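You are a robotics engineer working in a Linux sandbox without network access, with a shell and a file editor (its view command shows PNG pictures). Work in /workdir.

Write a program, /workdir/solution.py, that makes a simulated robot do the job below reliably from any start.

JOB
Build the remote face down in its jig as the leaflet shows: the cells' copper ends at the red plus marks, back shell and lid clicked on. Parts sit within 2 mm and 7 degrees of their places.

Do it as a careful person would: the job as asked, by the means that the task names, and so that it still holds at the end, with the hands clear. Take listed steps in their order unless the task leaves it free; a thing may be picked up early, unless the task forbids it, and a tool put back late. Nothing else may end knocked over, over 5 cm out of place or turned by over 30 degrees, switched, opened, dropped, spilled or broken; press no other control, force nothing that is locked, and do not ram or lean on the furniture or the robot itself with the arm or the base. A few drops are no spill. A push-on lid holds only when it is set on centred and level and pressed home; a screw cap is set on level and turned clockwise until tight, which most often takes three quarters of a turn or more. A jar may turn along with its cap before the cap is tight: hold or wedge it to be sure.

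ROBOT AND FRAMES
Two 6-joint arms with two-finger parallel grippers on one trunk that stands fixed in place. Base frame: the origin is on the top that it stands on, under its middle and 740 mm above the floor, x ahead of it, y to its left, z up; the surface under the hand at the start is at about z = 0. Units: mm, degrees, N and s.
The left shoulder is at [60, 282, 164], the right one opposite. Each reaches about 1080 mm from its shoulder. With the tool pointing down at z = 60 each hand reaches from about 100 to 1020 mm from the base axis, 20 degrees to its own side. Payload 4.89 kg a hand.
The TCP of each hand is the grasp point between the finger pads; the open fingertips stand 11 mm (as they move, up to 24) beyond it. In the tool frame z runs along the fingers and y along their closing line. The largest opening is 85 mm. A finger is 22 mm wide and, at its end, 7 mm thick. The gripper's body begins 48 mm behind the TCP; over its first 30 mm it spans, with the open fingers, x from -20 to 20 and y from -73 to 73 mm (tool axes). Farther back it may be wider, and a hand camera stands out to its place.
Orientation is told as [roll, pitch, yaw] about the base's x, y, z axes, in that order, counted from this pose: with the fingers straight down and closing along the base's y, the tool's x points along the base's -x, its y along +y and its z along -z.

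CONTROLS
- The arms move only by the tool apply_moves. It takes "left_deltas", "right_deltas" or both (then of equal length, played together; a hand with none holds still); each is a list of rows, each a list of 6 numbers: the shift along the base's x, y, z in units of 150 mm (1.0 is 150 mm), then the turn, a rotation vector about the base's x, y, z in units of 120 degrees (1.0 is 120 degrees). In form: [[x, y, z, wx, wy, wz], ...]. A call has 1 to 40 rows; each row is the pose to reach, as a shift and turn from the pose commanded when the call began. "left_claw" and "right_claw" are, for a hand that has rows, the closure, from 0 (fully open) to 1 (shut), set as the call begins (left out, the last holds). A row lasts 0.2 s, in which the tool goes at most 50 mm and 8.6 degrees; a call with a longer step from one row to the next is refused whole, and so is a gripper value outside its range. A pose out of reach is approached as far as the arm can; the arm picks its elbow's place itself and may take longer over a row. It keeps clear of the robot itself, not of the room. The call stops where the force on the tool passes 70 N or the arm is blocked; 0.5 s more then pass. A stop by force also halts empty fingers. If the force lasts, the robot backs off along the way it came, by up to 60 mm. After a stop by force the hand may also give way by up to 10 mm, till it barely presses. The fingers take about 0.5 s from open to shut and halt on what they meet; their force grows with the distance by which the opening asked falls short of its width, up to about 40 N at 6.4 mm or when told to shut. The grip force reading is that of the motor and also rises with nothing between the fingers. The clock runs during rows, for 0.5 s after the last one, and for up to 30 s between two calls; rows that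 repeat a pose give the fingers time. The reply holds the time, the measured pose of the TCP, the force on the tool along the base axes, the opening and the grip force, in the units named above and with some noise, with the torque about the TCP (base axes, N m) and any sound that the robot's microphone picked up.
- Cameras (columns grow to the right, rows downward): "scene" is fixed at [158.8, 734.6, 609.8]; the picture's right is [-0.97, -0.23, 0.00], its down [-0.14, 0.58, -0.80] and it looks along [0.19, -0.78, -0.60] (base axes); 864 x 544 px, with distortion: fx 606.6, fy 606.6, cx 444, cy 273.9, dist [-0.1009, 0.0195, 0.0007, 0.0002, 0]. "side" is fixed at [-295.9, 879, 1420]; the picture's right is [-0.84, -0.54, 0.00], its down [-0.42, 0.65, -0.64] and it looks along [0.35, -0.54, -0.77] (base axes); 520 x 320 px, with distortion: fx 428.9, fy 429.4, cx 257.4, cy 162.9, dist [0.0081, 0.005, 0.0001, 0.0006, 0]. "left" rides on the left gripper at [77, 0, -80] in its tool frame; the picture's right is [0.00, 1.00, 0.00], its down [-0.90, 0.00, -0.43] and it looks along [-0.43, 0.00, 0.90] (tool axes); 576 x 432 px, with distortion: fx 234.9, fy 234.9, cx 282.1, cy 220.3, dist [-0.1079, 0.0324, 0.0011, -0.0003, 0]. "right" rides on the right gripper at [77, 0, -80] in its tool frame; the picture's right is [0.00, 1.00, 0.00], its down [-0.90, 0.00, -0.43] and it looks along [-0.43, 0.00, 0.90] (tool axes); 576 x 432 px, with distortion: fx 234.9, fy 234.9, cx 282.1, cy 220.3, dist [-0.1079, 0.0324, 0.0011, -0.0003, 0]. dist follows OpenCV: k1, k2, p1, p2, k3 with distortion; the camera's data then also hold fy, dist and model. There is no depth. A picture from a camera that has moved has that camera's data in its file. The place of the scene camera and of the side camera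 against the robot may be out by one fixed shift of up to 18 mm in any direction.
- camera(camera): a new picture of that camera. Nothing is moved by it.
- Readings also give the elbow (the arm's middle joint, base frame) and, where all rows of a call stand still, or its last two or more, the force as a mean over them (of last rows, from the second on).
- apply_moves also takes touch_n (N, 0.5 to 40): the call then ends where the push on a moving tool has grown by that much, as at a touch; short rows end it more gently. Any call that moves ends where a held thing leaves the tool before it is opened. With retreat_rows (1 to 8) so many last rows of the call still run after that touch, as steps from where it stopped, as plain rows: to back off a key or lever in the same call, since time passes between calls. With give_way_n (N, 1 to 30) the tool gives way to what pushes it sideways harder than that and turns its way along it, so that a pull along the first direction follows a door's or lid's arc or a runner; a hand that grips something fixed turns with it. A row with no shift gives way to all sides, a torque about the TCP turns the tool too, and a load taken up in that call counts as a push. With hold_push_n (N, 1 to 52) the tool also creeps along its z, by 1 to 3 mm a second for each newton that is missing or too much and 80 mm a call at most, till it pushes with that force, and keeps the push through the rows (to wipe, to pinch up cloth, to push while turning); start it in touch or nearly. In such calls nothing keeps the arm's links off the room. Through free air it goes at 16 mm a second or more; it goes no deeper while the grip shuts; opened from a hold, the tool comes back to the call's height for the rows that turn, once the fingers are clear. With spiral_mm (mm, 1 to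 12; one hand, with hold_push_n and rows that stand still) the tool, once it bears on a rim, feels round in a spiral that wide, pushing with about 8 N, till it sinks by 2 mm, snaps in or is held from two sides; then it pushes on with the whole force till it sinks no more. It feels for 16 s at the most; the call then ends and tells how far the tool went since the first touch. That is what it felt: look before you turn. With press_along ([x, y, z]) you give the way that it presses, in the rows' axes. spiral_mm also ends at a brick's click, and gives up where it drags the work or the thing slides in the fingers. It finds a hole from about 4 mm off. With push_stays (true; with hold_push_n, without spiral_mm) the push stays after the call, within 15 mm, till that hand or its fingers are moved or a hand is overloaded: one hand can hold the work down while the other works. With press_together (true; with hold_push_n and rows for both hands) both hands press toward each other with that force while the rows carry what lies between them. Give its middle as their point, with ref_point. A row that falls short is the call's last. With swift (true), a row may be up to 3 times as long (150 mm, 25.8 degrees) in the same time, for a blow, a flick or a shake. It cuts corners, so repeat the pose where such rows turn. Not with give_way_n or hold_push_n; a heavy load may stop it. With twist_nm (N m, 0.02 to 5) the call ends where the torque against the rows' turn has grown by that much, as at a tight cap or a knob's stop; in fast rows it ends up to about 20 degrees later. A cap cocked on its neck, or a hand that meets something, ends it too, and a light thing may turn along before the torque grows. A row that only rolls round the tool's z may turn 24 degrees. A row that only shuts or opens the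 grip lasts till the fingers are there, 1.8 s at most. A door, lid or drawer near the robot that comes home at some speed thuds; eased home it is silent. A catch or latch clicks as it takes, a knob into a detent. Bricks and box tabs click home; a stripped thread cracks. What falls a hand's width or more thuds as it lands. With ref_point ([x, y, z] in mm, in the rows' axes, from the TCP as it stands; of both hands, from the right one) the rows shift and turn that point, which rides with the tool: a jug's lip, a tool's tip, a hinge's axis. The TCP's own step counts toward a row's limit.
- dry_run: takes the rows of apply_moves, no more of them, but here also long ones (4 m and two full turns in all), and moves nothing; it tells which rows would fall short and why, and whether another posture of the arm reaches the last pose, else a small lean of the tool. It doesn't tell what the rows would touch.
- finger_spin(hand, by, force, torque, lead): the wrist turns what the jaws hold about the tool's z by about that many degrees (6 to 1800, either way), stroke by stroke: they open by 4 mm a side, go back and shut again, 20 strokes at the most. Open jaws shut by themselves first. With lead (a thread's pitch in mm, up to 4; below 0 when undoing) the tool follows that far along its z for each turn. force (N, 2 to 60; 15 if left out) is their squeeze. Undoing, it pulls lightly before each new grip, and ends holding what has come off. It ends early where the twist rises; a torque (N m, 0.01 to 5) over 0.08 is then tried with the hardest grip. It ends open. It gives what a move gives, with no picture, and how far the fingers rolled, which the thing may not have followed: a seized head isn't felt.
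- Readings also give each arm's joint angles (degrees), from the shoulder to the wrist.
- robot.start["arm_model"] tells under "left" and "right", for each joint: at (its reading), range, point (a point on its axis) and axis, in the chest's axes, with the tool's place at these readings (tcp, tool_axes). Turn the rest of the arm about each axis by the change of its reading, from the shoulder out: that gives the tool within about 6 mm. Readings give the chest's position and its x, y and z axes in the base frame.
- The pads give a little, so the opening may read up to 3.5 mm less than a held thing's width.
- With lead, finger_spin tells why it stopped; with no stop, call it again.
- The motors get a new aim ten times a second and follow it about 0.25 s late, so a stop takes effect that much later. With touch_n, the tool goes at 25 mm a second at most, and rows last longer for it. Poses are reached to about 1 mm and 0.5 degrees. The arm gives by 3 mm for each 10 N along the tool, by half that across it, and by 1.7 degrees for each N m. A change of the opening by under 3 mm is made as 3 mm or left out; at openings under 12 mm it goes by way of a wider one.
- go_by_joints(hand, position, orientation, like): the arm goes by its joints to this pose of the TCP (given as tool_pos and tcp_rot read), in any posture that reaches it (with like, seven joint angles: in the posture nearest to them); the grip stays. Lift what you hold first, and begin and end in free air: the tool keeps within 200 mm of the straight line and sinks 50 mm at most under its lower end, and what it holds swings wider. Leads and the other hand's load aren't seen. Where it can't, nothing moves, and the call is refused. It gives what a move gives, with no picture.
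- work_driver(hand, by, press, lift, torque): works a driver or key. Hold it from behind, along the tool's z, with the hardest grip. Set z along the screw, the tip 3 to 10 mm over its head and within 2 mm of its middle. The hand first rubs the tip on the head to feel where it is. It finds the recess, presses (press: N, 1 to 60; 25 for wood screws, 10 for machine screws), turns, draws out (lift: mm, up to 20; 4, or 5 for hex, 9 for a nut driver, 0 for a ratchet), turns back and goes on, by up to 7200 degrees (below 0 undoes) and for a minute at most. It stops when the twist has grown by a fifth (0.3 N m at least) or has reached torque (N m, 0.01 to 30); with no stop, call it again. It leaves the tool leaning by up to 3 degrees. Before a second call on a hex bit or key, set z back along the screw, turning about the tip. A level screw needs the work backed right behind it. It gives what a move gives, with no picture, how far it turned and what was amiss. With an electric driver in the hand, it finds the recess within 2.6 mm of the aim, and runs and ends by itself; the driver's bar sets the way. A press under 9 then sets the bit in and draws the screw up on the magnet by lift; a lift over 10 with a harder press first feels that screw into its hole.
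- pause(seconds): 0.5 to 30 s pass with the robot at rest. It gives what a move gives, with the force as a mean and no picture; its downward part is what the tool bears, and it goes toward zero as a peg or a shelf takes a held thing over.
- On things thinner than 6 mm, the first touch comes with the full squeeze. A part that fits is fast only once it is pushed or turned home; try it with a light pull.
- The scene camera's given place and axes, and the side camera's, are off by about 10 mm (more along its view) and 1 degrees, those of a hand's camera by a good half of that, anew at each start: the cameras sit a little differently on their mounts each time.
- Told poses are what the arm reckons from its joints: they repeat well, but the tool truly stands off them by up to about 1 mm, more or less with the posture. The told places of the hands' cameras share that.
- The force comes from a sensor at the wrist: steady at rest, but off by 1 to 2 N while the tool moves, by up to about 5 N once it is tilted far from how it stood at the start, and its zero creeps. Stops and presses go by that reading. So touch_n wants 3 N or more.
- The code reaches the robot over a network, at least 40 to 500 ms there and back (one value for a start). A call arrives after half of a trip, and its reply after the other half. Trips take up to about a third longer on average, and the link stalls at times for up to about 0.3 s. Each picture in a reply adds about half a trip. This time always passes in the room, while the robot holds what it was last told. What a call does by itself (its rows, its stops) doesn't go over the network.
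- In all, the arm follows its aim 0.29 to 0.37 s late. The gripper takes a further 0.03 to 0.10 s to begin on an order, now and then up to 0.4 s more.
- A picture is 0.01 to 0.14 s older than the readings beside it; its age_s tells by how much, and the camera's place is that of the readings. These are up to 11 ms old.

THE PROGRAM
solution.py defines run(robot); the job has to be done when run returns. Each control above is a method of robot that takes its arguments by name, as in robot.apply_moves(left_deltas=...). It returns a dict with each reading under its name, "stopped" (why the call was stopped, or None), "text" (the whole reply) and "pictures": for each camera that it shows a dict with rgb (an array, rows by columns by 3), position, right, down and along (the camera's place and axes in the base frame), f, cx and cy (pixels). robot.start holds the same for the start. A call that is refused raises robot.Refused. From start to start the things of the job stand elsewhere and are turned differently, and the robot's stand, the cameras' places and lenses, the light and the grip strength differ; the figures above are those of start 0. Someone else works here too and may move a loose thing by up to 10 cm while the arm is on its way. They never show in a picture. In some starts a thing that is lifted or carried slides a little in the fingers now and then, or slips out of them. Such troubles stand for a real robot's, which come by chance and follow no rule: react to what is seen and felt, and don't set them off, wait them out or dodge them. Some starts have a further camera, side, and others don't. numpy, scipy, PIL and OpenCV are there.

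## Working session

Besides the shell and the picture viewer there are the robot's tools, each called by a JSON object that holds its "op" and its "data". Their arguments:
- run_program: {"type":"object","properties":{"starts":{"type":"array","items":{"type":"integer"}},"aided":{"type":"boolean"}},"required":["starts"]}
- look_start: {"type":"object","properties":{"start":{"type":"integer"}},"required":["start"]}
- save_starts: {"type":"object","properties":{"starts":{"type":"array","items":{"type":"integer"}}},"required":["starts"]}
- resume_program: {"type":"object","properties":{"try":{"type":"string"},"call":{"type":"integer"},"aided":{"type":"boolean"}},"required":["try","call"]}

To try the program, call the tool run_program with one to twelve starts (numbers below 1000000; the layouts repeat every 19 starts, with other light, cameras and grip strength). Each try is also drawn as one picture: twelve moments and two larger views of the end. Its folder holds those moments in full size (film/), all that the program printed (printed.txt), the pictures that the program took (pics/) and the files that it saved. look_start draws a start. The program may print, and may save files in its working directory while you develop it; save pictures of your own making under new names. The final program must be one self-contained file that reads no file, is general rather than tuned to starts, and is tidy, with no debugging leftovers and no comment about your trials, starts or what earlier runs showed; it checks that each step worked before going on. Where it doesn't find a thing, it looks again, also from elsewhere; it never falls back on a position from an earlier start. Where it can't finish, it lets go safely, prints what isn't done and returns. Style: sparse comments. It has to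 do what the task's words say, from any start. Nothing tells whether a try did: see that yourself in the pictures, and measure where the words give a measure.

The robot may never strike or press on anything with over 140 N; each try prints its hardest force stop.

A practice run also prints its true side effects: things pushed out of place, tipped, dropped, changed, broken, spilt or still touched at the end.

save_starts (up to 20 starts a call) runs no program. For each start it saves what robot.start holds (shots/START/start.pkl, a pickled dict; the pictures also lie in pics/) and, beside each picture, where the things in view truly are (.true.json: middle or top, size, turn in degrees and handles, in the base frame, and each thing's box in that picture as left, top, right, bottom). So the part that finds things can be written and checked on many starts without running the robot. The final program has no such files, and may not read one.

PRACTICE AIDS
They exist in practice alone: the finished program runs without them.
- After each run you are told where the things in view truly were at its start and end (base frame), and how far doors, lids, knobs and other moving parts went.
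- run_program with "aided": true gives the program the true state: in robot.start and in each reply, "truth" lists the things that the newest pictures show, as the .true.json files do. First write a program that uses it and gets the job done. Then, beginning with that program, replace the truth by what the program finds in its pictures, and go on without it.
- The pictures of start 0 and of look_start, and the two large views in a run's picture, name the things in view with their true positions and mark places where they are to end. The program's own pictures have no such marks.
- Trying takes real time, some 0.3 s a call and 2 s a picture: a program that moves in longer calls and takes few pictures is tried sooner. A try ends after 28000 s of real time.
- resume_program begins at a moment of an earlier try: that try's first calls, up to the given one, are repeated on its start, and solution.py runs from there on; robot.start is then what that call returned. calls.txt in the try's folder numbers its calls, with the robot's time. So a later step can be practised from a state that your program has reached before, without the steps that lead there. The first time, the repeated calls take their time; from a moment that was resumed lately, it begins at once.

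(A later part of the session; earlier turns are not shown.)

View /workdir/runs/040_start5713/film.png

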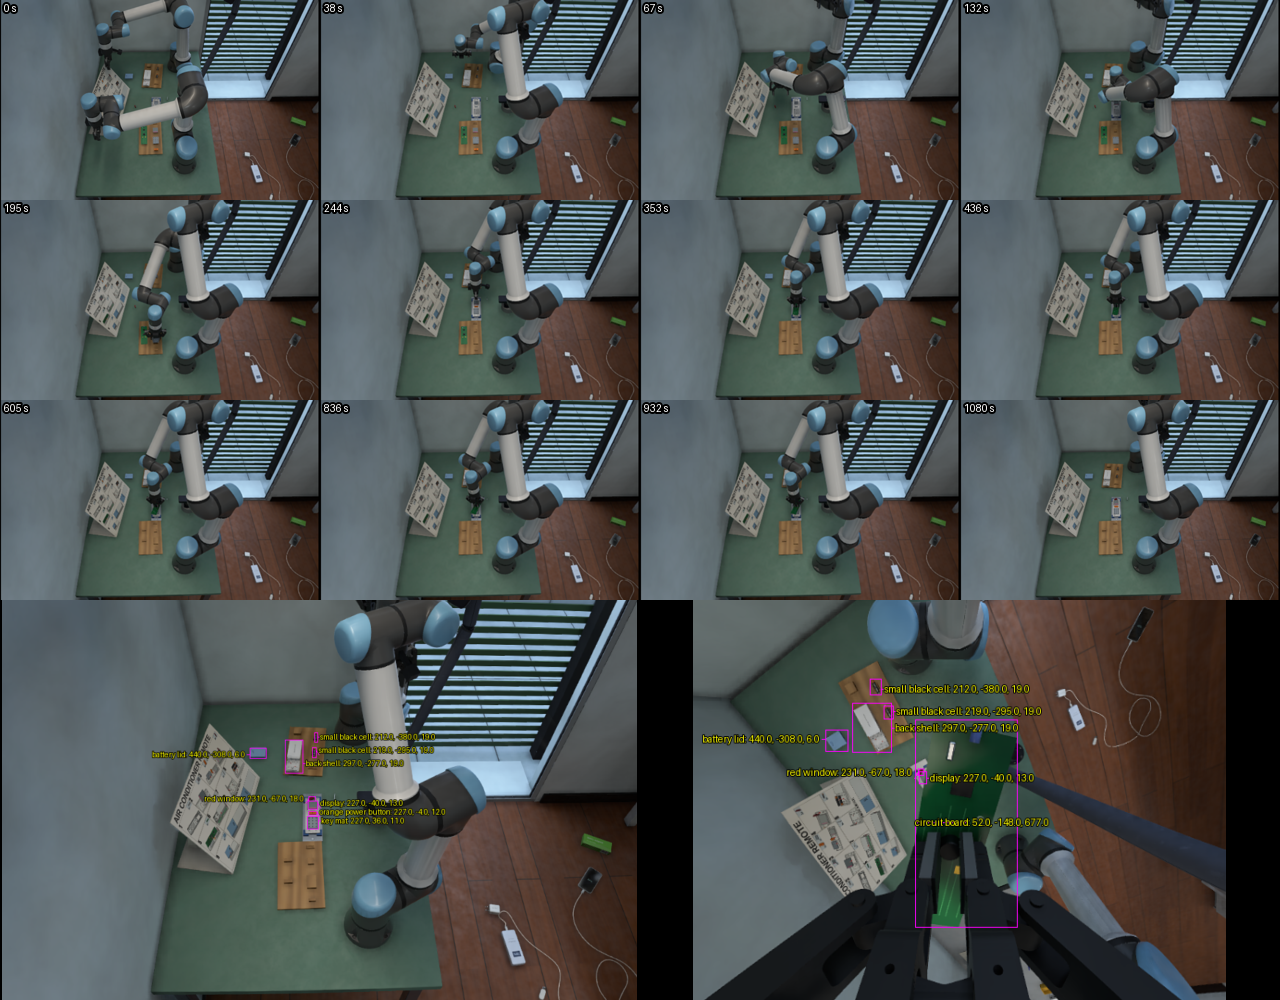

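View /workdir/runs/040_start5716/film.png

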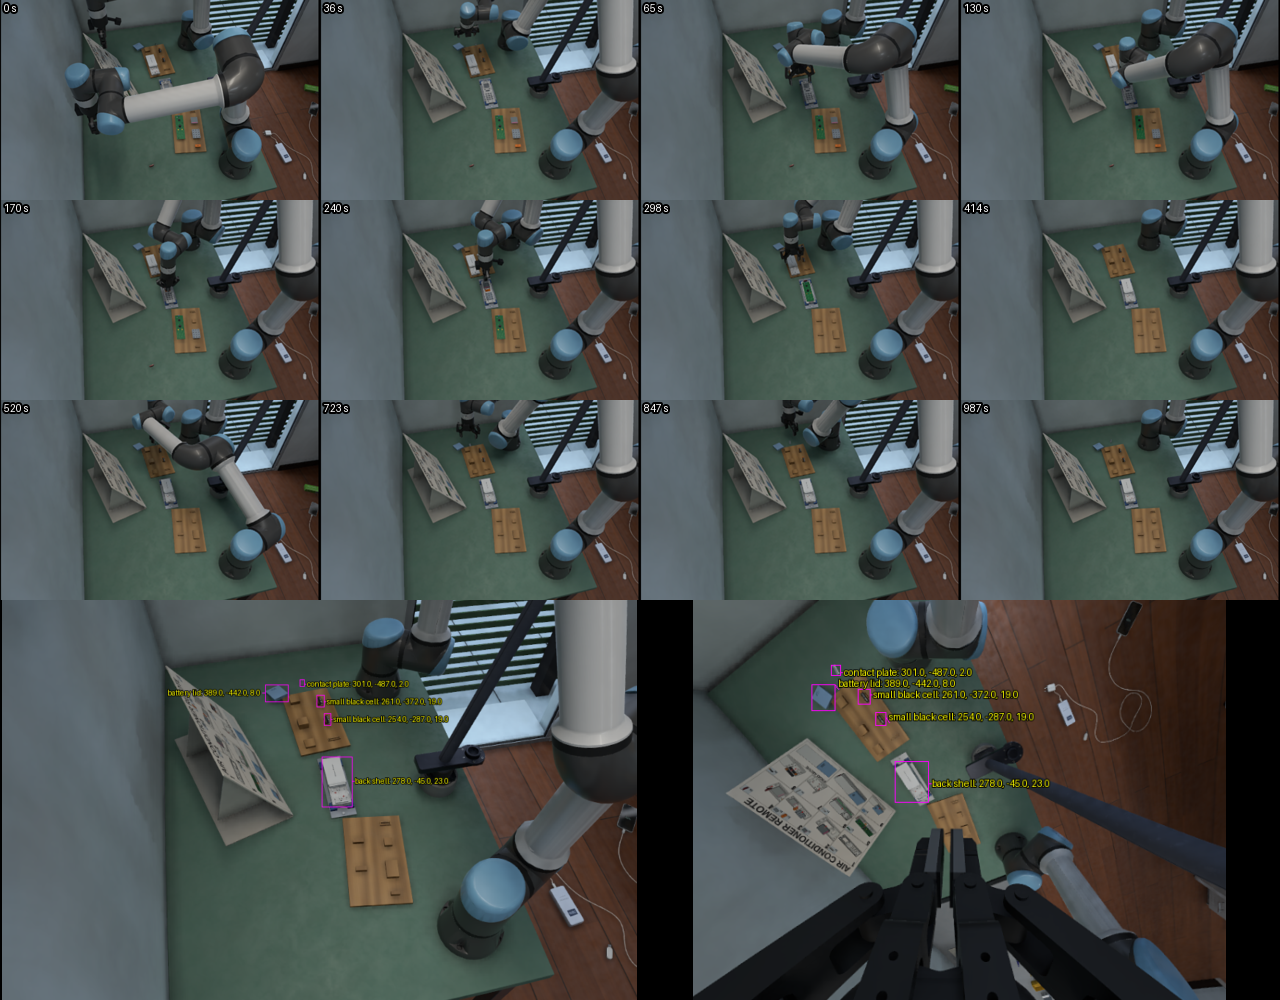

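```bash
cd /workdir; ls src dev; wc -l src/*; cat build.sh; cat dev/final.py; sed -n 1,420p solution.py
```

```text
dev:
XL.pkl
aid.py
ba.py
back.pkl
bench.py
chk.py
dv.py
e1.py
e2.py
e3.py
e4.py
e5.py
final.py
geo0.py
jig.pkl
jig2.pkl
ld.py
lg.sh
lib0.py
m_back.py
m_jig.py
mkb.py
mock.py
mon.sh
res.py
sh.py
st.py
sub.py
sum.sh
sv.py
t1.py
t10.py
t11.py
t12.py
t13.py
t14.py
t15.py
t16.py
t17.py
t18.py
t19.py
t2.py
t20.py
t21.py
t22.py
t23.py
t24.py
t25.py
t26.py
t27.py
t28.py
t29.py
t3.py
t30.py
t31.py
t32.py
t33.py
t34.py
t35.py
t36.py
t37.py
t38.py
t39.py
t4.py
t40.py
t41.py
t42.py
t43.py
t44.py
t45.py
t46.py
t46b.py
t47.py
t48.py
t49.py
t5.py
t6.py
t7.py
t8.py
t9.py
tr.sh
unused.py
vw.py
x1.py
x2.py
x3.py
x4.py
x5.py
x6.py
x7.py
x8.py
x9.py
xa.py
xb.py

src:
p1_geometry.py
p2_models.py
p3_vision.py
p4_motion.py
p5_task.py
  153 src/p1_geometry.py
  249 src/p2_models.py
  429 src/p3_vision.py
  313 src/p4_motion.py
  692 src/p5_task.py
 1836 total
#!/bin/bash
# usage: build.sh [dev file]
cd /workdir; cat src/p[1-5]_*.py $1 > solution.py; python -m py_compile solution.py
"""writes the final solution.py from src"""
import glob,re
s=''.join(open(f).read() for f in sorted(glob.glob('/workdir/src/p[1-5]_*.py')))
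def once(a,b):
    global s
    assert s.count(a)==1,a
    s=s.replace(a,b)
once("def note(*words):\n    pass\n\n\n","")
once("    def look(self, tag):\n        return self.hand.look()\n\n","")
once("                self.look('trouble')\n","")
once("self.look('hover' if views else 'aside')","hand.look()")
once("for step in STEPS[len(self.placed):]:\n            note","for step in STEPS:\n            note")
s=re.sub(r"(?m)^ *note\(.*\n","",s)
s=re.sub(r"self\.look\('\w+'\)","self.hand.look()",s)
assert 'note' not in re.sub(r'""".*?"""','',s,flags=re.S) and 'self.look(' not in s
open('/workdir/solution.py','w').write(s)
compile(s,'solution.py','exec'); print(len(s.splitlines()),'lines, longest',max(map(len,s.splitlines())))
"""Builds the remote in its jig with two arms, guided by the hand cameras and by touch.

Lengths are in mm and angles in degrees. Poses are 4x4 matrices.
"""
import contextlib
import functools
import itertools

import cv2
import numpy as np
from scipy import ndimage
from scipy.spatial.transform import Rotation


# ---------------------------------------------------------------- geometry

def pose(x=0.0, y=0.0, z=0.0, yaw=0.0, pitch=0.0, roll=0.0):
    T = np.eye(4)
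    T[:3, :3] = Rotation.from_euler('xyz', [roll, pitch, yaw], degrees=True).as_matrix()
    T[:3, 3] = x, y, z
    return T


def twist(v):
    """Poses from shifts and rotation vectors, (..., 6)."""
    v = np.asarray(v, float)
    T = np.zeros(v.shape[:-1] + (4, 4))
    T[..., :3, :3] = Rotation.from_rotvec(v[..., 3:], degrees=True).as_matrix()
    T[..., :3, 3] = v[..., :3]
    T[..., 3, 3] = 1
    return T


def untwist(T):
    return np.r_[T[:3, 3], Rotation.from_matrix(T[:3, :3]).as_rotvec(degrees=True)]


def inv(T):
    return np.linalg.inv(T)


def apply(T, points):
    return np.asarray(points, float) @ T[:3, :3].T + T[:3, 3]


def carry(poses, points):
    """The points at each of many poses."""
    return points @ poses[:, :3, :3].transpose(0, 2, 1) + poses[:, None, :3, 3]


def shifted(T, x=0.0, y=0.0, z=0.0):
    return pose(x, y, z) @ T


def wrap(angle):
    return (angle + 180.0) % 360.0 - 180.0


def norm(v):
    return np.linalg.norm(v, axis=-1)


def first(items):
    return items[0]


def yaw_of(T):
    return np.degrees(np.arctan2(T[1, 0] - T[0, 1], T[0, 0] + T[1, 1]))


def tilt_of(T):
    return np.degrees(np.arccos(np.clip(T[2, 2], -1, 1)))


def turn_between(A, B):
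    return norm(untwist(inv(A) @ B)[3:])


def levelled(T):
    return pose(*T[:3, 3], yaw_of(T))


DOWN = pose(pitch=180)
CAMERA_LEAN = 25.5
NOMINAL_MOUNT = pose(77, 0, -80, pitch=-CAMERA_LEAN) @ pose(yaw=90)
PAD_HALF, PAD_THICK = 11.0, 6.6
FULL_OPENING = 85.2


def tip_reach(opening):
    """How far the fingertips stand beyond the TCP."""
    return np.interp(opening, [0, 12.5, 17.2, 25.2, 38.5, 51.2, 60, 68.5, 77, 85.2],
                     [24.0, 24.5, 24.55, 24.25, 23.15, 21.15, 19.25, 17.05, 14.3, 11.1])


def mirrored(boxes, xs=(1,), ys=(1, -1)):
    return [sorted((b[0] * i, b[1] * i)) + sorted((b[2] * j, b[3] * j)) + list(b[4:])
            for b in boxes for i in xs for j in ys]


def gripper_boxes(opening):
    """The gripper in its tool frame, as boxes (x0, x1, y0, y1, z0, z1)."""
    y, tip = opening / 2, tip_reach(opening)
    return np.array(mirrored([[-PAD_HALF, PAD_HALF, y, y + PAD_THICK, tip - 38, tip],
                              [-8, 8, y, y + 13.5, tip - 38, tip - 4.5],
                              [-19.5, 19.5, y + 1, y + 17, tip - 50, tip - 33],
                              [-15, 15, y + 1, y + 35, tip - 58, tip - 36],
                              [-20, 20, min(y, 12), 74, -70, tip - 52],
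                              [-38, 38, 0, 45, -150, -52]]))


def lattice(box, spacing=20.0):
    """Points that span a box."""
    axes = [np.linspace(low, high, 2 + int((high - low) / spacing)) for low, high in np.reshape(box, (3, 2))]
    return np.array(list(itertools.product(*axes)))


def blocked(points, eye, boxes, shrink=0.2):
    """Which points the boxes hide from the eye."""
    if not len(boxes):
        return np.zeros(len(points), bool)
    ray = (eye - points)[:, None] + 1e-9
    a = (boxes[:, 0::2] + shrink - points[:, None]) / ray
    b = (boxes[:, 1::2] - shrink - points[:, None]) / ray
    near, far = np.minimum(a, b).max(2), np.maximum(a, b).min(2)
    return ((far > np.maximum(near, 0)) & (near < 1)).any(1)


def distance_to(points, boxes):
    """Signed distance from each point to the nearest box."""
    d = np.maximum(boxes[:, 0::2] - points[:, None], points[:, None] - boxes[:, 1::2])
    return (norm(np.maximum(d, 0)) + np.minimum(d.max(2), 0)).min(1)


def lift_over(points, things, margin=0.4):
    """How far the points have to be raised to clear the things, each given as (boxes, level pose)."""
    height = 0.0
    for boxes, T in things:
        p = apply(inv(T), points)[:, None]
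        over = ((p[..., :2] > boxes[:, [0, 2]] - margin) & (p[..., :2] < boxes[:, [1, 3]] + margin)).all(2)
        height = max(height, (over * (boxes[:, 5] - p[..., 2])).max())
    return height


class Stuck(Exception):
    """A step could not be done this time."""


class Lost(Stuck):
    """A part was not found anywhere on the bench."""


MISHAPS = (Stuck, ValueError, cv2.error)


# ---------------------------------------------------------------- models of the parts
# A part's x axis points to the remote's infrared end, its z axis up as it lies in the jig.

def line(a, b, gap=0.0, radius=0.0):
    """Edge samples: point, direction, facing normal, and the radius of a round outline."""
    a, b = np.array(a, float), np.array(b, float)
    length = norm(b - a)
    n = int(np.clip((length - 2 * gap) / 1.3, 1, 36))
    t = gap + (np.arange(n) + 0.5) / n * (length - 2 * gap)
    return [np.r_[a + s * (b - a) / length, (b - a) / length, 0, 0, 0, radius] for s in t]


def rectangle(x, y, z, half_x, half_y, gap=0.6):
    corners = [(x + i * half_x, y + j * half_y, z) for i, j in ((1, 1), (-1, 1), (-1, -1), (1, -1))]
    return [e for k in range(4) for e in line(corners[k - 1], corners[k], gap)]


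def uprights(xs, half_y, z0, z1):
    return [e for x in xs for y in (-half_y, half_y) for e in line((x, y, z0), (x, y, z1), 0.8)]


def compass(n):
    angles = np.arange(n) * 2 * np.pi / n
    return np.c_[np.cos(angles), np.sin(angles)]


def circle(x, y, z, radius, n=8):
    return [np.r_[x + radius * c, y + radius * s, z, -s, c, 0, 0, 0, 0, 0] for c, s in compass(n)]


def hoop(x, radius):
    return [np.r_[x, radius * c, radius * s, 0, -s, c, 0, c, s, 0] for c, s in compass(24)]


def both_sides(edges, xs=(1,)):
    return [e * np.r_[[i, j, 1] * 3, 1] for e in edges for i in xs for j in (1, -1)]


def plus_mark(x, y, z):
    arm = both_sides(line((1.2, 0.6, 0), (2.9, 0.6, 0)) + line((0.6, 1.2, 0), (0.6, 2.9, 0)), (1, -1))
    return [e + np.r_[x, y, z, np.zeros(7)] for e in arm * 3]


def patch(x0, x1, y0, y1, z, nx=3, ny=3):
    return [(x, y, z) for x in np.linspace(x0, x1, nx) for y in np.linspace(y0, y1, ny)]


def ring(half_x, half_y, z):
    return patch(-half_x, half_x, -half_y, half_y, z, 6, 2) + patch(-half_x, half_x, -half_y, half_y, z, 2, 6)


def outline(colour, half_x, half_y, height, margin):
    """Probes that expect the colour just inside a box's outline and not just outside it."""
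    return [(colour, 1, ring(half_x - margin, half_y - margin, height)),
            (colour, -1, ring(half_x + margin, half_y + margin, height), ring(half_x + margin, half_y + margin, 0))]


def flat_outline(colour, half_y, height, around):
    """The same for a thin part that lies on its face."""
    inside, outside = ([(0, y, x + height / 2) for x, y, _ in ring(height / 2 + m, half_y + m, 0)] for m in (-2, 3.5))
    return [(colour, 1, inside), (colour, -1, outside), ('ground', -0.5, inside), ('bright pink', -1, inside),
            (around, 0.5, outside)]


def end_outline(colour, half_x, half_y, height):
    """The same for a thin part that stands on its end."""
    inside = [(-half_x / 2, y, x + height / 2) for x, y, _ in patch(2 - height / 2, height / 2 - 2, 2 - half_y, half_y - 2, 0, 3, 5)]
    outside = [[(x, y, z + height / 2) for x, z, _ in ring(half_x + 2.5, height / 2 + 2.5, 0)] for y in (half_y, -half_y)]
    return [(colour, 1, inside), (colour, -0.7, *outside), ('ground', -0.5, inside), ('bright pink', -1, inside),
            ('plain', 0.4, [(0, y, x + height / 2) for x, y, _ in ring(height / 2 + 3.5, half_y + 3.5, 0)])]


UPRIGHT, FLAT, ON_END, OVERTURNED = 'upright', 'flat', 'on end', 'overturned'
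UPSIDE_DOWN = pose(pitch=180)


class Model:
    """Edges for exact fits, boxes for hiding and collisions, colour probes for searches.

    A probe is (colour, weight, points[, points]); of paired points the poorer match counts.
    Each posture has its own probes: a thin part may lie flat or stand on its end, others may lie upside down.
    Searches start from the rests (on the table or a stand), the perches (on the work) and, after a fall, the tumbles.
    The doubt is taken off the score of a part that other things easily resemble.
    """

    def __init__(self, name, edges, boxes, probes=(), rests=(pose(),), perches=(), tumbles=(), fallen=None, symmetric=False, doubt=0.0):
        self.name, self.rests, self.perches, self.tumbles, self.doubt = name, list(rests), list(perches), list(tumbles), doubt
        self.edges = np.array(edges, float).reshape(-1, 10)
        self.boxes = np.array(boxes, float).reshape(-1, 6)
        self.probes = {posture: [(p[0], p[1], np.array(p[2:], float)) for p in group]
                       for posture, group in {UPRIGHT: probes, **(fallen or {})}.items()}
        self.low, self.high = self.boxes[:, 0::2].min(0), self.boxes[:, 1::2].max(0)
        self.middle = (self.low + self.high) / 2
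        self.bounds = np.c_[self.low - 3, self.high + 3].reshape(1, 6)
        self.corners = np.array(list(itertools.product(*zip(self.low, self.high))))
        self.hull = lattice(np.c_[self.low, self.high])
        self.symmetries = [pose(), pose(yaw=180)][:1 + symmetric]

    def posture(self, T):
        fit = {UPRIGHT: abs(T[2, 2]), FLAT: abs(T[2, 0]), ON_END: abs(T[2, 1]), OVERTURNED: -2 * T[2, 2] - 0.3}
        return max(self.probes, key=fit.get)

    def lies_flat(self, T):
        return self.posture(T) == FLAT

    def grounded(self, T):
        return shifted(T, z=-apply(T, self.corners)[:, 2].min())

    def footprint(self, T):
        """An upright box round the part, and its frame."""
        frame = pose(*T[:2, 3], 0, yaw_of(T))
        corners = apply(inv(frame) @ T, self.corners)
        return np.c_[corners.min(0), corners.max(0)].reshape(1, 6), frame

    def half_turned(self, T, axis):
        return T @ pose(*self.middle, **{axis: 180}) @ pose(*-self.middle)


KEYS = [((i - 1.5) * 12.5, (j - 1) * 12.5) for i in range(4) for j in range(3)]

JIG = Model(
    'front shell',
    both_sides(line((61, 32.75, 13), (84, 32.75, 13), 0.6) + line((84, 13.7, 13), (84, 32.75, 13), 0.6)
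               + line((61, 25.6, 13), (61, 32.75, 13), 0.6) + line((77, 13.7, 13), (84, 13.7, 13), 0.6)
               + line((84, 13.7, 4.6), (84, 32.75, 4.6), 0.6) + line((61, 25.6, 4.6), (61, 32.75, 4.6), 0.6)
               + uprights((61, 84), 32.75, 4.6, 13), (1, -1))
    + rectangle(0, 0, 4.6, 104.5, 34.2, 2)
    + [e for x, y in KEYS for e in rectangle(x - 31.2, y, 11, 3.5, 5, 2)]
    + rectangle(9, 0, 11, 4.8, 11.3, 2) + rectangle(45, 0, 11, 15.4, 14.4, 2),
    [[-104.5, 104.5, -34.2, 34.2, 0, 4.6], [-76.4, 76.4, -25.2, 25.2, 9, 11]]
    + mirrored([[61, 84, 25.3, 32.75, 4.6, 13], [76.8, 84, 13.7, 32.75, 4.6, 13]], (1, -1))
    + mirrored([[-76.4, 76.4, 23.2, 25.2, 9, 16], [74.5, 76.4, 8.3, 25.2, 9, 16], [-76.4, -74.5, -1, 25.2, 9, 16],
                [24.7, 65.3, 17.3, 19.3, 9, 14], [24.7, 26.7, -1, 19.3, 9, 14], [63.3, 65.3, -1, 19.3, 9, 14],
                [69.3, 71.3, 5, 13.4, 9, 16], [18, 23, 10.5, 15.5, 9, 16.1], [-65.5, -60.5, 9.5, 14.5, 9, 16.1]])
    + [[19.3, 21.7, -14.2, -11.8, 16, 20], [-64.2, -61.8, 10.8, 13.2, 16, 20]],
    [('navy', 2, [(i * x, j * y, 13) for i in (1, -1) for j in (1, -1)
                  for x, y in ((64, 29), (70, 29), (76, 29), (81, 29), (80.5, 22), (80.5, 16.5))]),
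     ('navy', -1, [(i * x, j * y, 13) for i in (1, -1) for j in (1, -1) for x, y in ((54, 29), (92, 22), (70, 19), (81, 5))]),
     ('neutral', 1, patch(-100, 100, -8, 8, 8, 9, 2))])

DISPLAY = Model(
    'display', rectangle(0, 0, 4.3, 18, 17) + rectangle(0, 0, 0, 18, 17) + rectangle(-15.25, 0, 4.8, 1.75, 14),
    [[-18, 18, -17, 17, 0, 4.3]],
    [('pink', 1, patch(-15.2, -15.2, -12.5, 12.5, 4.6, 1, 8)), ('neutral', 1, patch(-10, 15.5, -14.5, 14.5, 4.3, 4, 4)),
     ('pink', -0.5, patch(-15.2, -15.2, -16, 16, 4.6, 1, 2) + patch(-11, -11, -12, 12, 4.3, 1, 2)),
     ('spot', -0.4, patch(-9, 13, -12, 12, 4.3, 5, 5)), ('neutral', -0.3, ring(20.5, 19.5, 4.3), ring(20.5, 19.5, 0))],
    [pose(z=17), pose()], [pose(z=12)])

MAT = Model(
    'key mat',
    rectangle(0, 0, 3.3, 25, 19, 3) + rectangle(0, 0, 0, 25, 19, 3) + [e for x, y in KEYS for e in circle(x, y, 3.5, 1.75)],
    [[-25, 25, -19, 19, 0, 3.3], [-22, 22, -17, 17, -3, 0]],
    outline('neutral', 25, 19, 3.3, 2.5)
    + [('spot', 1, [(x, y, 3.4) for x, y in KEYS]), ('spot', -1, patch(-12.5, 12.5, -6.25, 6.25, 3.3, 3, 2))],
    [pose(z=20), pose(z=3)], symmetric=True)

BUTTON = Model(
    'power button',
    rectangle(0, 0, 4, 6.5, 14, 2) + rectangle(0, 0, 0, 6.5, 14, 2) + rectangle(0, 0, -4, 4.5, 11, 2) + circle(0, 0, 4.2, 1.75, 12),
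    [[-6.4, 6.4, -13.8, 13.8, 0, 4], [-4.5, 4.5, -11, 11, -4, 0]],
    outline('orange', 6.4, 13.8, 4, 2) + [('spot', 0.3, [(0, 0, 4.1)])], [pose(z=21), pose(z=4)],
    tumbles=[UPSIDE_DOWN, pose(pitch=70)], symmetric=True,
    fallen={OVERTURNED: outline('orange', 6.4, 13.8, 4, 2) + [('orange', 0.3, *[[p] for p in patch(-2.5, 2.5, -2.5, 2.5, -2, 3, 3)])]})

WINDOW_PROFILE = [(-2.3, 0), (-2.3, 11), (0.1, 11), (0.1, 8), (1.9, 8), (2.3, 3), (2.3, 0)]
WINDOW_TOP = patch(-1.2, 1.2, -7, 7, 11.5, 2, 4)
WINDOW_BODY = WINDOW_TOP + patch(-1.1, -1.1, -10, 10, 11.5, 1, 2) + patch(0, 0, -7, 7, 5, 1, 4)
WINDOW = Model(
    'red window',
    both_sides([e for z in (0, 11.5) for a, b in zip(WINDOW_PROFILE, WINDOW_PROFILE[1:]) for e in line((*a, z), (*b, z), 0.2)])
    + uprights((-2.3, 0.1), 11, 0, 11.5) + uprights((1.9,), 8, 0, 11.5),
    [[-2.3, 0.1, -11, 11, 0, 11.5], [-1, 1.9, -8, 8, 0, 11.5], [-1, 2.3, -3, 3, 0, 11.5]],
    [('red', 1, WINDOW_BODY), ('bright pink', -2, WINDOW_BODY),
     ('red', -0.7, ring(4.8, 13.5, 11.5), ring(4.8, 13.5, 0)),
     ('ground', -0.5, WINDOW_TOP), ('plain', 0.4, patch(-5, 5, -14, 14, 11.5, 2, 2))],
    [pose(), pose(z=8), pose(z=2.3, pitch=90), pose(z=2.3, pitch=-90), pose(z=11, roll=90)],
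    [pose(z=13), pose(z=17, pitch=90), pose(z=17, pitch=-90)],
    fallen={FLAT: flat_outline('red', 11, 11.5, 'plain'), ON_END: end_outline('red', 2.3, 11, 11.5)})

BOARD = Model(
    'circuit board',
    rectangle(0, 0, 1.6, 67, 20, 2) + rectangle(0, 0, 0, 67, 20, 2) + both_sides(rectangle(-15, 9.5, 1.8, 3.25, 3.25) * 2)
    + circle(21.5, -13, 1.6, 1.8) + circle(-62, 12, 1.6, 1.8) + circle(3, 0, 9.6, 6, 24) + rectangle(38.5, 0, 3, 5.8, 5.8),
    [[-67, 67, -20, 20, 0, 1.6], [-2, 8, -5, 5, 1, 9.6], [32.7, 44.3, -5.8, 5.8, 1, 3]],
    outline('green', 67, 20, 1.6, 3)
    + [('green', -0.5, patch(-15, -15, -9.5, 9.5, 1.8, 1, 2) + patch(36, 41, -3, 3, 3, 2, 2) + [(3, 0, 9.6)]),
       ('green', 0.5, patch(15, 15, -12, 12, 1.6, 1, 2) + patch(-41, -36, -3, 3, 1.6, 2, 2))], [pose(z=17), pose(z=2)])

BACK = Model(
    'back shell',
    both_sides(line((-15.8, 25.2, 17.5), (76.4, 25.2, 17.5), 1) + line((-76.4, 25.2, 8.3), (-16, 25.2, 8.3), 1)
               + line((-76.4, 25.2, 0), (76.4, 25.2, 0), 1) + line((76.4, 0, 17.5), (76.4, 25.2, 17.5), 0.6)
               + line((-15.8, 0, 17.5), (-15.8, 25.2, 17.5), 0.6) + line((-76.4, 0, 8.3), (-76.4, 25.2, 8.3), 0.6)
               + line((-76.4, 0, 0), (-76.4, 25.2, 0), 0.6) + line((76.4, 8.3, 0), (76.4, 25.2, 0), 0.6))
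    + uprights((76.4,), 25.2, 0, 17.5) + uprights((-76.4,), 25.2, 0, 8.3)
    + plus_mark(-36, 9.5, 5.1) + plus_mark(-52, -9.5, 5.1),
    [[-15.8, 76.4, -25.2, 25.2, 0, 17.5], [-76.4, 0, -25.2, 25.2, 0, 5], [-76.4, -74.4, -25.2, 25.2, 0, 8.3],
     [-21.5, -15, -23, 23, 0, 14.7], [-72, -64.3, -17, 17, 0, 10.7], [-70, 70, -23, 23, -4, 0]]
    + mirrored([[-76.4, 0, 23.2, 25.2, 0, 8.3]]
               + [[x - 2.2, x + 2.2, y - 1, y + 1, 0, 10] for x in (-58, -30) for y in (2.9, 16.1)]),
    [('neutral', 1, patch(-12, 73, -22, 22, 17.5, 7, 3) + patch(-73, -26, -21, 21, 7, 4, 2)),
     ('neutral', -1, ring(80.4, 29.2, 17.5), ring(80.4, 29.2, 0)),
     ('spot', 0.4, [(-36, 9.5, 5), (-52, -9.5, 5)]), ('spot', -0.4, patch(0, 66, -15, 15, 17.5, 6, 2))],
    [pose(z=12), pose(z=4)], [pose(z=21)])

PLATE_TOP = patch(0, 0, -13, 13, 10.5, 1, 10)
PAST_PLATE = patch(0, 0, -19, 19, 10.5, 1, 2) + patch(0, 0, -23, 23, 10.5, 1, 2)
PLATE = Model(
    'contact plate', rectangle(0, 0, 10.5, 1.0, 14.7) + rectangle(0, 0, 0, 1.5, 15),
    [[-1.5, 1.5, -15, 15, 0, 10.5]],
    [('sheen', 0.7, PLATE_TOP), ('spot', 0.4, PLATE_TOP), ('brown', -0.8, PLATE_TOP), ('red', -1, PLATE_TOP), ('navy', -1, PLATE_TOP),
     ('ground', 0.6, patch(-6, -6, -12, 12, 10.5, 1, 5) + PAST_PLATE, patch(6, 6, -12, 12, 10.5, 1, 5) + PAST_PLATE),
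     ('sheen', -0.5, PAST_PLATE), ('spot', -0.4, PAST_PLATE), ('spot', -0.6, ring(7, 20, 10.5), ring(7, 20, 0))],
    [pose(), pose(z=8), pose(z=1.5, pitch=90), pose(z=6, roll=24), pose(z=6, roll=-24)],
    [pose(z=22), pose(z=27, pitch=90), pose(z=35, pitch=90)],
    fallen={FLAT: flat_outline('neutral', 15, 10.5, 'ground')}, symmetric=True, doubt=0.15)

CELL = Model(
    'cell', line((-22, 0, 0), (21, 0, 0), 1, 5.1) + line((-22, 0, 0), (21, 0, 0), 1, -5.1)
    + [e for x in (-21.5, 12.0, 21.0) for e in hoop(x, 5.1)],
    [[-22.1, 22.1, -3.6, 3.6, -3.6, 3.6], [-22.1, 22.1, -5.1, 5.1, -0.1, 0.1], [-22.1, 22.1, -0.1, 0.1, -5.1, 5.1]],
    [('copper', 1, patch(15, 19, -2.5, 2.5, 1, 3, 3)), ('neutral', 0.6, patch(-18, 8, -3, 3, 1, 7, 2)),
     ('dark', 0.6, patch(-18, 8, -3.5, 3.5, 0, 7, 2)), ('dark', -0.6, patch(-18, 8, -9, 9, 0, 7, 2)),
     ('copper', -0.4, patch(15, 19, -9, 9, 0, 2, 2) + [(27, 0, 0)]), ('dark', -0.2, patch(-28, -28, -2, 2, 0, 1, 3))],
    [pose(z=19), pose(z=5.1)], [pose(z=30)])

LID = Model(
    'battery lid',
    rectangle(0, 0, 9.2, 30, 25.1, 1) + both_sides(line((-30, 25.1, 0), (30, 25.1, 0), 1) + line((-30, 0, 0), (-30, 25.1, 0), 1))
    + both_sides(line((-28, 23.1, 0), (30, 23.1, 0), 1) + line((-28, 0, 0), (-28, 23.1, 0), 1) + line((30, 0, 7.2), (30, 23.1, 7.2), 1))
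    + uprights((-30, 30), 25.1, 0, 9.2) + [e for x in (17.4, 20, 22.6) for e in line((x, -9, 9.2), (x, 9, 9.2), 1)],
    [[-30, 30, -25.1, 25.1, 7.2, 9.2], [-30, -28, -25.1, 25.1, 0, 9.2]]
    + mirrored([[-30, 30, 23.1, 25.1, 0, 9.2], [-12, 12, 21.9, 23.1, -3.8, 9.2]]),
    outline('blue', 30, 25.1, 9.2, 2.5), [pose(z=3.8)], [pose(z=16), pose(z=29)], [UPSIDE_DOWN],
    {OVERTURNED: outline('blue', 30, 25.1, 9.2, 2.5)})

SHEET = [(x, -96 + 0.51 * z, z) for x in np.linspace(-203, 203, 11) for z in (8, 20)]
BEFORE_SHEET = patch(-203, 203, -104, -104, 0, 11, 1) + patch(-218, 218, -100, -92, 0, 2, 3)
LEAFLET = Model(
    'leaflet', [], [[-210, 210, -97 + 0.51 * z, 97, z, z + 15] for z in range(0, 265, 15)],
    [('paper', 1, SHEET), ('table', -1, SHEET), ('table', 1, BEFORE_SHEET), ('paper', -1, BEFORE_SHEET)])


def finger_model(opening):
    y, tip = opening / 2, tip_reach(opening)
    edges = line((-PAD_HALF, y, tip - 34), (-PAD_HALF, y, tip - 4)) + line((-7, y, tip), (7, y, tip)) * 2
    return Model('fingers', both_sides(edges), gripper_boxes(opening)[:2])


# ---------------------------------------------------------------- vision

# Colours are logarithms of red / green, blue / green and green. The ranges are counted from the table's colour.
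TABLE_HUE = np.array([-0.23, -0.14])
COLOURS = {
    'table': ((-0.13, -0.07, -1.2), (0.07, 0.12, 0.6)),
    'neutral': ((0.13, 0.09, -3.0), (0.3, 0.25, 2.0)),
    'paper': ((0.21, 0.04, 0.15), (0.3, 0.12, 1.0)),
    'dark': ((0.05, -0.05, -9.0), (0.4, 0.35, -0.8)),
    'navy': ((-0.5, 0.38, -1.5), (0.1, 1.2, 0.2)),
    'blue': ((-0.12, 0.26, -0.7), (0.1, 0.5, 1.0)),
    'wood': ((0.42, -0.38, -1.3), (0.58, -0.13, 0.6)),
    'brown': ((0.42, -1.5, -3.0), (1.2, -0.17, 0.6)),
    'green': ((-3.0, -1.5, -1.5), (-0.03, -0.09, 1.0)),
    'orange': ((0.68, -3.0, -1.0), (1.5, -0.38, 1.0)),
    'copper': ((0.64, -1.5, -1.5), (1.1, -0.22, 0.5)),
```

```bash
cd /workdir; cat src/p4_motion.py
```

```text
# ---------------------------------------------------------------- arms

SHOULDER_Z, UPPER_ARM, FOREARM, WRIST_LENGTH, WRIST_OFFSET = 164.0, 425.0, 392.0, 242.0, 134.0
ROW_SHIFT, ROW_TURN = 40.0, 8.0
TRAVEL_Z, STANDS_Z, CARRY_GAP = 47.0, 28.0, 6.0
DETOURS = [(0, 0, 0), (70, 0, 0), (-70, 0, 0), (150, 0, 0), (-150, 0, 0), (0, 100, 0), (0, -100, 0),
           (0, 0, 150), (70, 0, 200), (-100, 0, 200)]


def tool_at(x, y, z, yaw=0.0, lean=0.0):
    """A tool pose; a positive lean swings the fingers toward the camera's side."""
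    return pose(x, y, z, yaw, lean) @ DOWN


def split_turn(T):
    """A tool's turn about the vertical, and the tilt (rotation vector) that remains."""
    upright = T @ DOWN
    yaw = yaw_of(upright)
    return yaw, untwist(pose(yaw=-yaw) @ upright)[3:]


def chain(a, b, radius, n):
    return np.c_[np.linspace(a, b, n), np.full(n, radius)]


def gap_between(balls, others):
    return (norm(balls[:, None, :3] - others[:, :3]) - balls[:, None, 3] - others[:, 3]).min()


def backed(T, distance):
    """A tool pose drawn back along its own axis."""
    return T @ pose(z=-distance)


MAST = np.vstack([chain((0, 0, 20), (0, 0, 100), 60, 3), chain((0, 0, 130), (0, 0, 700), -2, 30),
                  chain((-60, 0, 130), (-60, 0, 1000), 20, 30)])


class Link:
    """Passes calls to the robot and keeps its newest readings."""

    def __init__(self, robot):
        self.robot = robot
        self.readings = dict(robot.start)
        self.clicks = 0

    def base(self, name):
        return np.array(self.readings['arm_model'][name]['point'][0][:2])

    def call(self, control, **arguments):
        try:
            reply = getattr(self.robot, control)(**arguments)
        except self.robot.Refused as refusal:
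            raise Stuck(f'{control} was refused: {refusal}')
        self.readings.update(reply)
        self.clicks += 'snap' in str(reply.get('heard'))
        return reply


class Room:
    """What the arms must keep clear of. Until it has been seen, they stay close to their bases."""

    def __init__(self, bases, things=list):
        self.bases, self.things = bases, things
        self.left, self.right, self.front = 500.0, -520.0, 600.0
        self.leaflet, self.leaflet_boxes = pose(525, yaw=-90), LEAFLET.boxes * [3, 3, 1, 1, 1, 1]

    def widen(self, view):
        x, y, _ = table_points(view).T
        if len(x) > 500:
            self.left, self.right = max(self.left, np.sort(y)[-5]), min(self.right, np.sort(y)[5])
            self.front = max(self.front, np.sort(x)[-5])

    def holds(self, points):
        x, y = points[:, 0], points[:, 1]
        off_bases = np.minimum(*(norm(points[:, :2] - base) for base in self.bases)) > 85
        return off_bases & (x > 20) & (x < self.front - 10) & (y > self.right + 10) & (y < self.left - 10)

    def clearance(self, balls):
        p, radius = balls[:, :3], balls[:, 3]
        leaflet = distance_to(apply(inv(self.leaflet), p), self.leaflet_boxes)
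        return (np.minimum.reduce([p[:, 1] - self.right, self.front - p[:, 0], leaflet]) - radius).min()


class Hand:
    def __init__(self, link, room, name):
        self.link, self.room, self.name = link, room, name
        self.side = 1 if name == 'left' else -1
        self.base = link.base(name)
        self.plinth = chain((*self.base, 0), (*self.base, 80), 92, 3)
        self.mount = NOMINAL_MOUNT.copy()
        self.other = None
        self.grip = None
        self.load = None
        self.rest = pose(*self.base, 0, -62 * self.side) @ tool_at(235, -WRIST_OFFSET * self.side, 700)

    def read(self, what):
        return np.array(self.link.readings[f'{self.name}_{what}'], float)

    @property
    def tool(self):
        roll, pitch, yaw = self.read('tcp_rot')
        return pose(*self.read('tool_pos'), yaw, pitch, roll) @ DOWN

    @property
    def opening(self):
        return float(self.read('gripper_width'))

    @property
    def holding(self):
        return abs(self.opening - self.grip.width) < 1.6

    def heading(self, T):
        d = T[:2, 3] - WRIST_LENGTH * T[:2, 2] - self.base
        return np.degrees(np.arctan2(d[1], d[0]) + self.side * np.arcsin(min(1.0, WRIST_OFFSET / norm(d))))

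    def wrist_turn(self, T):
        return wrap(split_turn(T)[0] - self.heading(T))

    def arm_balls(self, T):
        """Balls (x, y, z, radius) that cover the arm with its tool at T, or None out of reach."""
        h = np.radians(self.heading(T))
        ahead, inward = np.array([np.cos(h), np.sin(h), 0]), self.side * np.array([np.sin(h), -np.cos(h), 0])
        shoulder = np.r_[self.base, SHOULDER_Z]
        wrist = T[:3, 3] - WRIST_LENGTH * T[:3, 2]
        link = self.side * np.cross(inward, T[:3, 2])
        knuckle = wrist - 100 * link / norm(link)
        out, up = (knuckle - shoulder) @ ahead, knuckle[2] - SHOULDER_Z
        span = np.hypot(out, up)
        roll = np.degrees(np.arctan2(link @ T[:3, 1], -link @ T[:3, 0]))
        if span > UPPER_ARM + FOREARM - 6 or norm(wrist[:2] - self.base) < 226 or abs(roll) > 170 or norm(link) < 0.55:
            return None
        lift = np.arctan2(out, up) - np.arccos((UPPER_ARM ** 2 + span ** 2 - FOREARM ** 2) / (2 * UPPER_ARM * span))
        elbow = shoulder + UPPER_ARM * (np.sin(lift) * ahead + [0, 0, np.cos(lift)])
        end = knuckle - WRIST_OFFSET * inward
        return np.vstack([chain(shoulder - [0, 0, 140], shoulder + [0, 0, 20], 62, 4),
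                          chain(shoulder, shoulder + 155 * inward, 60, 4),
                          chain(shoulder + 138 * inward, elbow + 138 * inward, 50, 8),
                          chain(elbow + 25 * inward, elbow + 147 * inward, 58, 3), chain(elbow, end, 42, 8),
                          chain(end - 15 * inward, knuckle, 42, 4), chain(knuckle, wrist, 42, 3),
                          chain(wrist - 20 * T[:3, 2], T[:3, 3] - 80 * T[:3, 2], 42, 5)])

    def hand_balls(self, T, opening):
        y, tip = opening / 2, tip_reach(opening)
        balls = [(77, 0, -92, 32), (45, 0, -105, 30)]
        for s in (1, -1):
            balls += [(0, s * (y + 4), tip - 8, 13), (0, s * (y + 8), tip - 28, 16), (0, s * (y + 14), tip - 48, 22),
                      (0, s * (y / 2 + 28), -50, 24)]
        if self.load:
            model, held = self.load
            balls += [(*p, 3) for p in apply(held, model.corners)]
        balls = np.array(balls, float)
        return np.c_[apply(T, balls[:, :3]), balls[:, 3]]

    def clearance(self, T, opening=None, other_at=None):
        """Room to spare with the tool at T; below zero where the pose can't be taken."""
        arm = self.arm_balls(T)
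        if arm is None:
            return -np.inf
        hand = self.hand_balls(T, self.opening if opening is None else opening)
        other = self.other.arm_balls(self.other.tool if other_at is None else other_at)
        body = np.vstack([MAST, self.other.plinth] + ([] if other is None else [other + [0, 0, 0, 9]]))
        balls = np.vstack([arm, hand])
        overhead = np.vstack([arm[8:-5], hand[:2]])
        return min(self.room.clearance(balls), gap_between(balls, body), (overhead[:, 2] - overhead[:, 3]).min() - 25,
                   gap_between(np.vstack([arm[-8:], hand]), np.vstack([self.plinth, arm[:16] + [0, 0, 0, 9]])))

    def between(self, A, B, step=ROW_SHIFT, turn=ROW_TURN, detour=(0, 0, 0)):
        """Poses from A to B; the wrist turns the way that keeps it off its stop."""
        (yaw_a, tilt_a), (yaw_b, tilt_b) = split_turn(A), split_turn(B)
        way, swing = B[:3, 3] - A[:3, 3], wrap(yaw_b - yaw_a)
        if norm(way[:2]) > 30 or abs(swing) > 10:
            swing = self.heading(B) + self.wrist_turn(B) - self.heading(A) - self.wrist_turn(A)
        t = np.linspace(0, 1, 101)[:, None]
        curve = A[:3, 3] + t * way + np.sin(np.pi * t) * detour
        speed = 100 * norm(np.diff(curve, axis=0)).max()
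        n = int(np.ceil(max(speed / step, np.hypot(swing, norm(tilt_b - tilt_a)) / turn, 1)))
        return [pose(*(A[:3, 3] + t * way + np.sin(np.pi * t) * np.array(detour)), yaw_a + t * swing)
                @ twist(np.r_[0, 0, 0, tilt_a + t * (tilt_b - tilt_a)]) @ DOWN for t in np.arange(1, n + 1) / n]

    def underside(self, T):
        """Points of the gripper and its load that may come near the bench."""
        model, held = self.load
        points = [lattice(box, 60) for box in gripper_boxes(self.grip.width)] + [lattice([-42, 42, -42, 42, -280, -150], 45)]
        return apply(T, np.vstack(points + [apply(held, model.hull)]))

    def lift(self, T):
        """How far T has to be raised to pass over what lies on the bench. A load is kept low, so that it can't fall far."""
        if not self.load:
            return max(0.0, TRAVEL_Z - apply(T, patch(-PAD_HALF, PAD_HALF, -20, 20, tip_reach(0), 2, 2))[:, 2].min())
        points = self.underside(T) - [0, 0, CARRY_GAP]
        return max(STANDS_Z - points[:, 2].min(), lift_over(points, self.room.things(), 12))

    def raised(self, T):
        return shifted(T, z=self.lift(T))

    def ways_across(self, A, B):
        """Yields paths from A to B; a load goes beside the work rather than along over it."""
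        ways = (self.between(A, B, ROW_SHIFT * (0.6 if self.load else 1), detour=detour) for detour in DETOURS)
        if self.load and norm(B[:2, 3] - A[:2, 3]) > 100:
            things = self.room.things()
            beside = self.between(A, B, 0.7 * ROW_SHIFT, detour=np.r_[(B - A)[:2, 3] / 4 + [70, 0], 0])

            def exposure(way):
                return sum(lift_over((T @ self.load[1])[None, :3, 3] * [1, 1, 0], things, 10) > 0 for T in way)
            ways = itertools.chain(sorted([next(ways), beside], key=exposure), ways)
        for way in ways:
            lifts = ndimage.maximum_filter1d([self.lift(T) for T in [A] + way], 3)
            yield [shifted(T, z=z) for T, z in zip([A] + way, lifts)]

    def route(self, goal, start=None, other_at=None, opening=None):
        """Poses that lead up, across and down to the goal, or None where every way is blocked."""
        start = self.tool if start is None else start
        A, B = self.raised(start), self.raised(goal)
        ends = min(self.clearance(T, opening, other_at) for T in (A, B))
        best, most = None, min(0.0, self.clearance(A, opening, other_at) - 1)
        for across in self.ways_across(A, B):
            room = min(self.clearance(T, opening, other_at) for T in across[1:])
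            if room > most:
                best, most = across, room
            if room >= min(25, ends - 3):
                break
        if best is None:
            return None
        up = self.between(start, best[0], 15) if best[0][2, 3] > start[2, 3] + 0.5 else []
        down = self.between(best[-1], goal, 15) if best[-1][2, 3] > goal[2, 3] + 0.01 else []
        return up + best[1:] + down

    @staticmethod
    def rows(start, poses):
        rows, turn = [], np.zeros(3)
        for T in poses:
            short = untwist(T @ inv(start))[3:]
            turn = min((short, short * (1 - 360 / max(norm(short), 1e-6))), key=lambda way: norm(way - turn))
            rows.append([*((T[:3, 3] - start[:3, 3]) / 150), *(turn / 120)])
        return rows

    def reaches(self, opening, *routes):
        """Asks the robot whether the arm gets along these routes; wide open fingers may be what hinders it."""
        if not all(routes):
            return False
        poses = [T for route in routes for T in route[::-max(1, len(route) // 8)][::-1]]
        if 'every row is in reach' in self.link.call('dry_run', **{self.name + '_deltas': self.rows(self.tool, poses)})['text']:
            return True
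        if self.opening < opening + 8:
            return False
        self.open_to(opening)
        return self.reaches(FULL_OPENING, *routes)

    def play(self, poses, opening=None, **options):
        """Runs through the poses; returns why it was stopped, or None."""
        if opening is not None:
            options[self.name + '_claw'] = float(np.clip(1 - opening / FULL_OPENING, 0, 1))
        start = self.tool
        while poses:
            n = next((i for i, T in enumerate(poses[:40]) if turn_between(start, T) > 170), 40)
            stopped = self.link.call('apply_moves', **{self.name + '_deltas': self.rows(start, poses[:n])}, **options)['stopped']
            if stopped:
                return stopped
            start, poses = poses[:n][-1], poses[n:]
        return None

    def follow(self, poses, opening=None):
        stopped = self.play(poses + poses[-1:], opening)
        if stopped:
            raise Stuck(stopped)
        if norm(self.tool[:3, 3] - poses[-1][:3, 3]) > 6:
            raise Stuck(f'the {self.name} arm fell short')

    def move(self, goal, step=15.0, opening=None):
        self.follow(self.between(self.tool, goal, step), opening)

    def travel(self, goal, opening=None):
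        start = self.tool
        near = norm(goal[:2, 3] - start[:2, 3]) < 8 and turn_between(goal, start) < 15
        poses = self.between(start, goal, 15) if near else self.route(goal, opening=opening)
        if poses is None:
            raise Stuck(f'the {self.name} arm has no free way')
        self.follow(poses, opening)

    def gently(self, poses, opening=None, **limits):
        """Runs through the poses; tells whether a touch has ended that."""
        stopped = self.play(poses, opening, **limits)
        if stopped and 'as much as was asked' not in stopped:
            raise Stuck(stopped)
        return bool(stopped)

    def feel(self, goal, force, step=3.0, opening=None):
        return self.gently(self.between(self.tool, goal, step) + [goal], opening, touch_n=force)

    def joggle(self, radii, force, lead=(), **limits):
        """Bears down lightly and moves in small circles, so that a caught part drops into its guides."""
        middle = lead[-1] if lead else self.tool
        circles = [shifted(middle, *radius * way) for radius in radii for way in compass(10)]
        self.gently([*lead, *circles, *[middle] * 4], hold_push_n=force, press_along=[0, 0, -1], **limits)

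    def open_to(self, opening):
        self.play([self.tool] * 2, opening)

    def release(self):
        self.open_to(self.grip.width + 3)
        self.load = None
        self.move(shifted(self.tool, z=12), 5)

    def look(self):
        return View(self.link.call('camera', camera=self.name)['pictures'][self.name], self)

    def looking_at(self, target, distance, yaw=0.0, lean=CAMERA_LEAN):
        """The tool pose that has the target on the camera's axis."""
        T = tool_at(0, 0, 0, yaw, lean)
        return shifted(T, *(target - apply(T @ self.mount, [0, 0, distance])))
```

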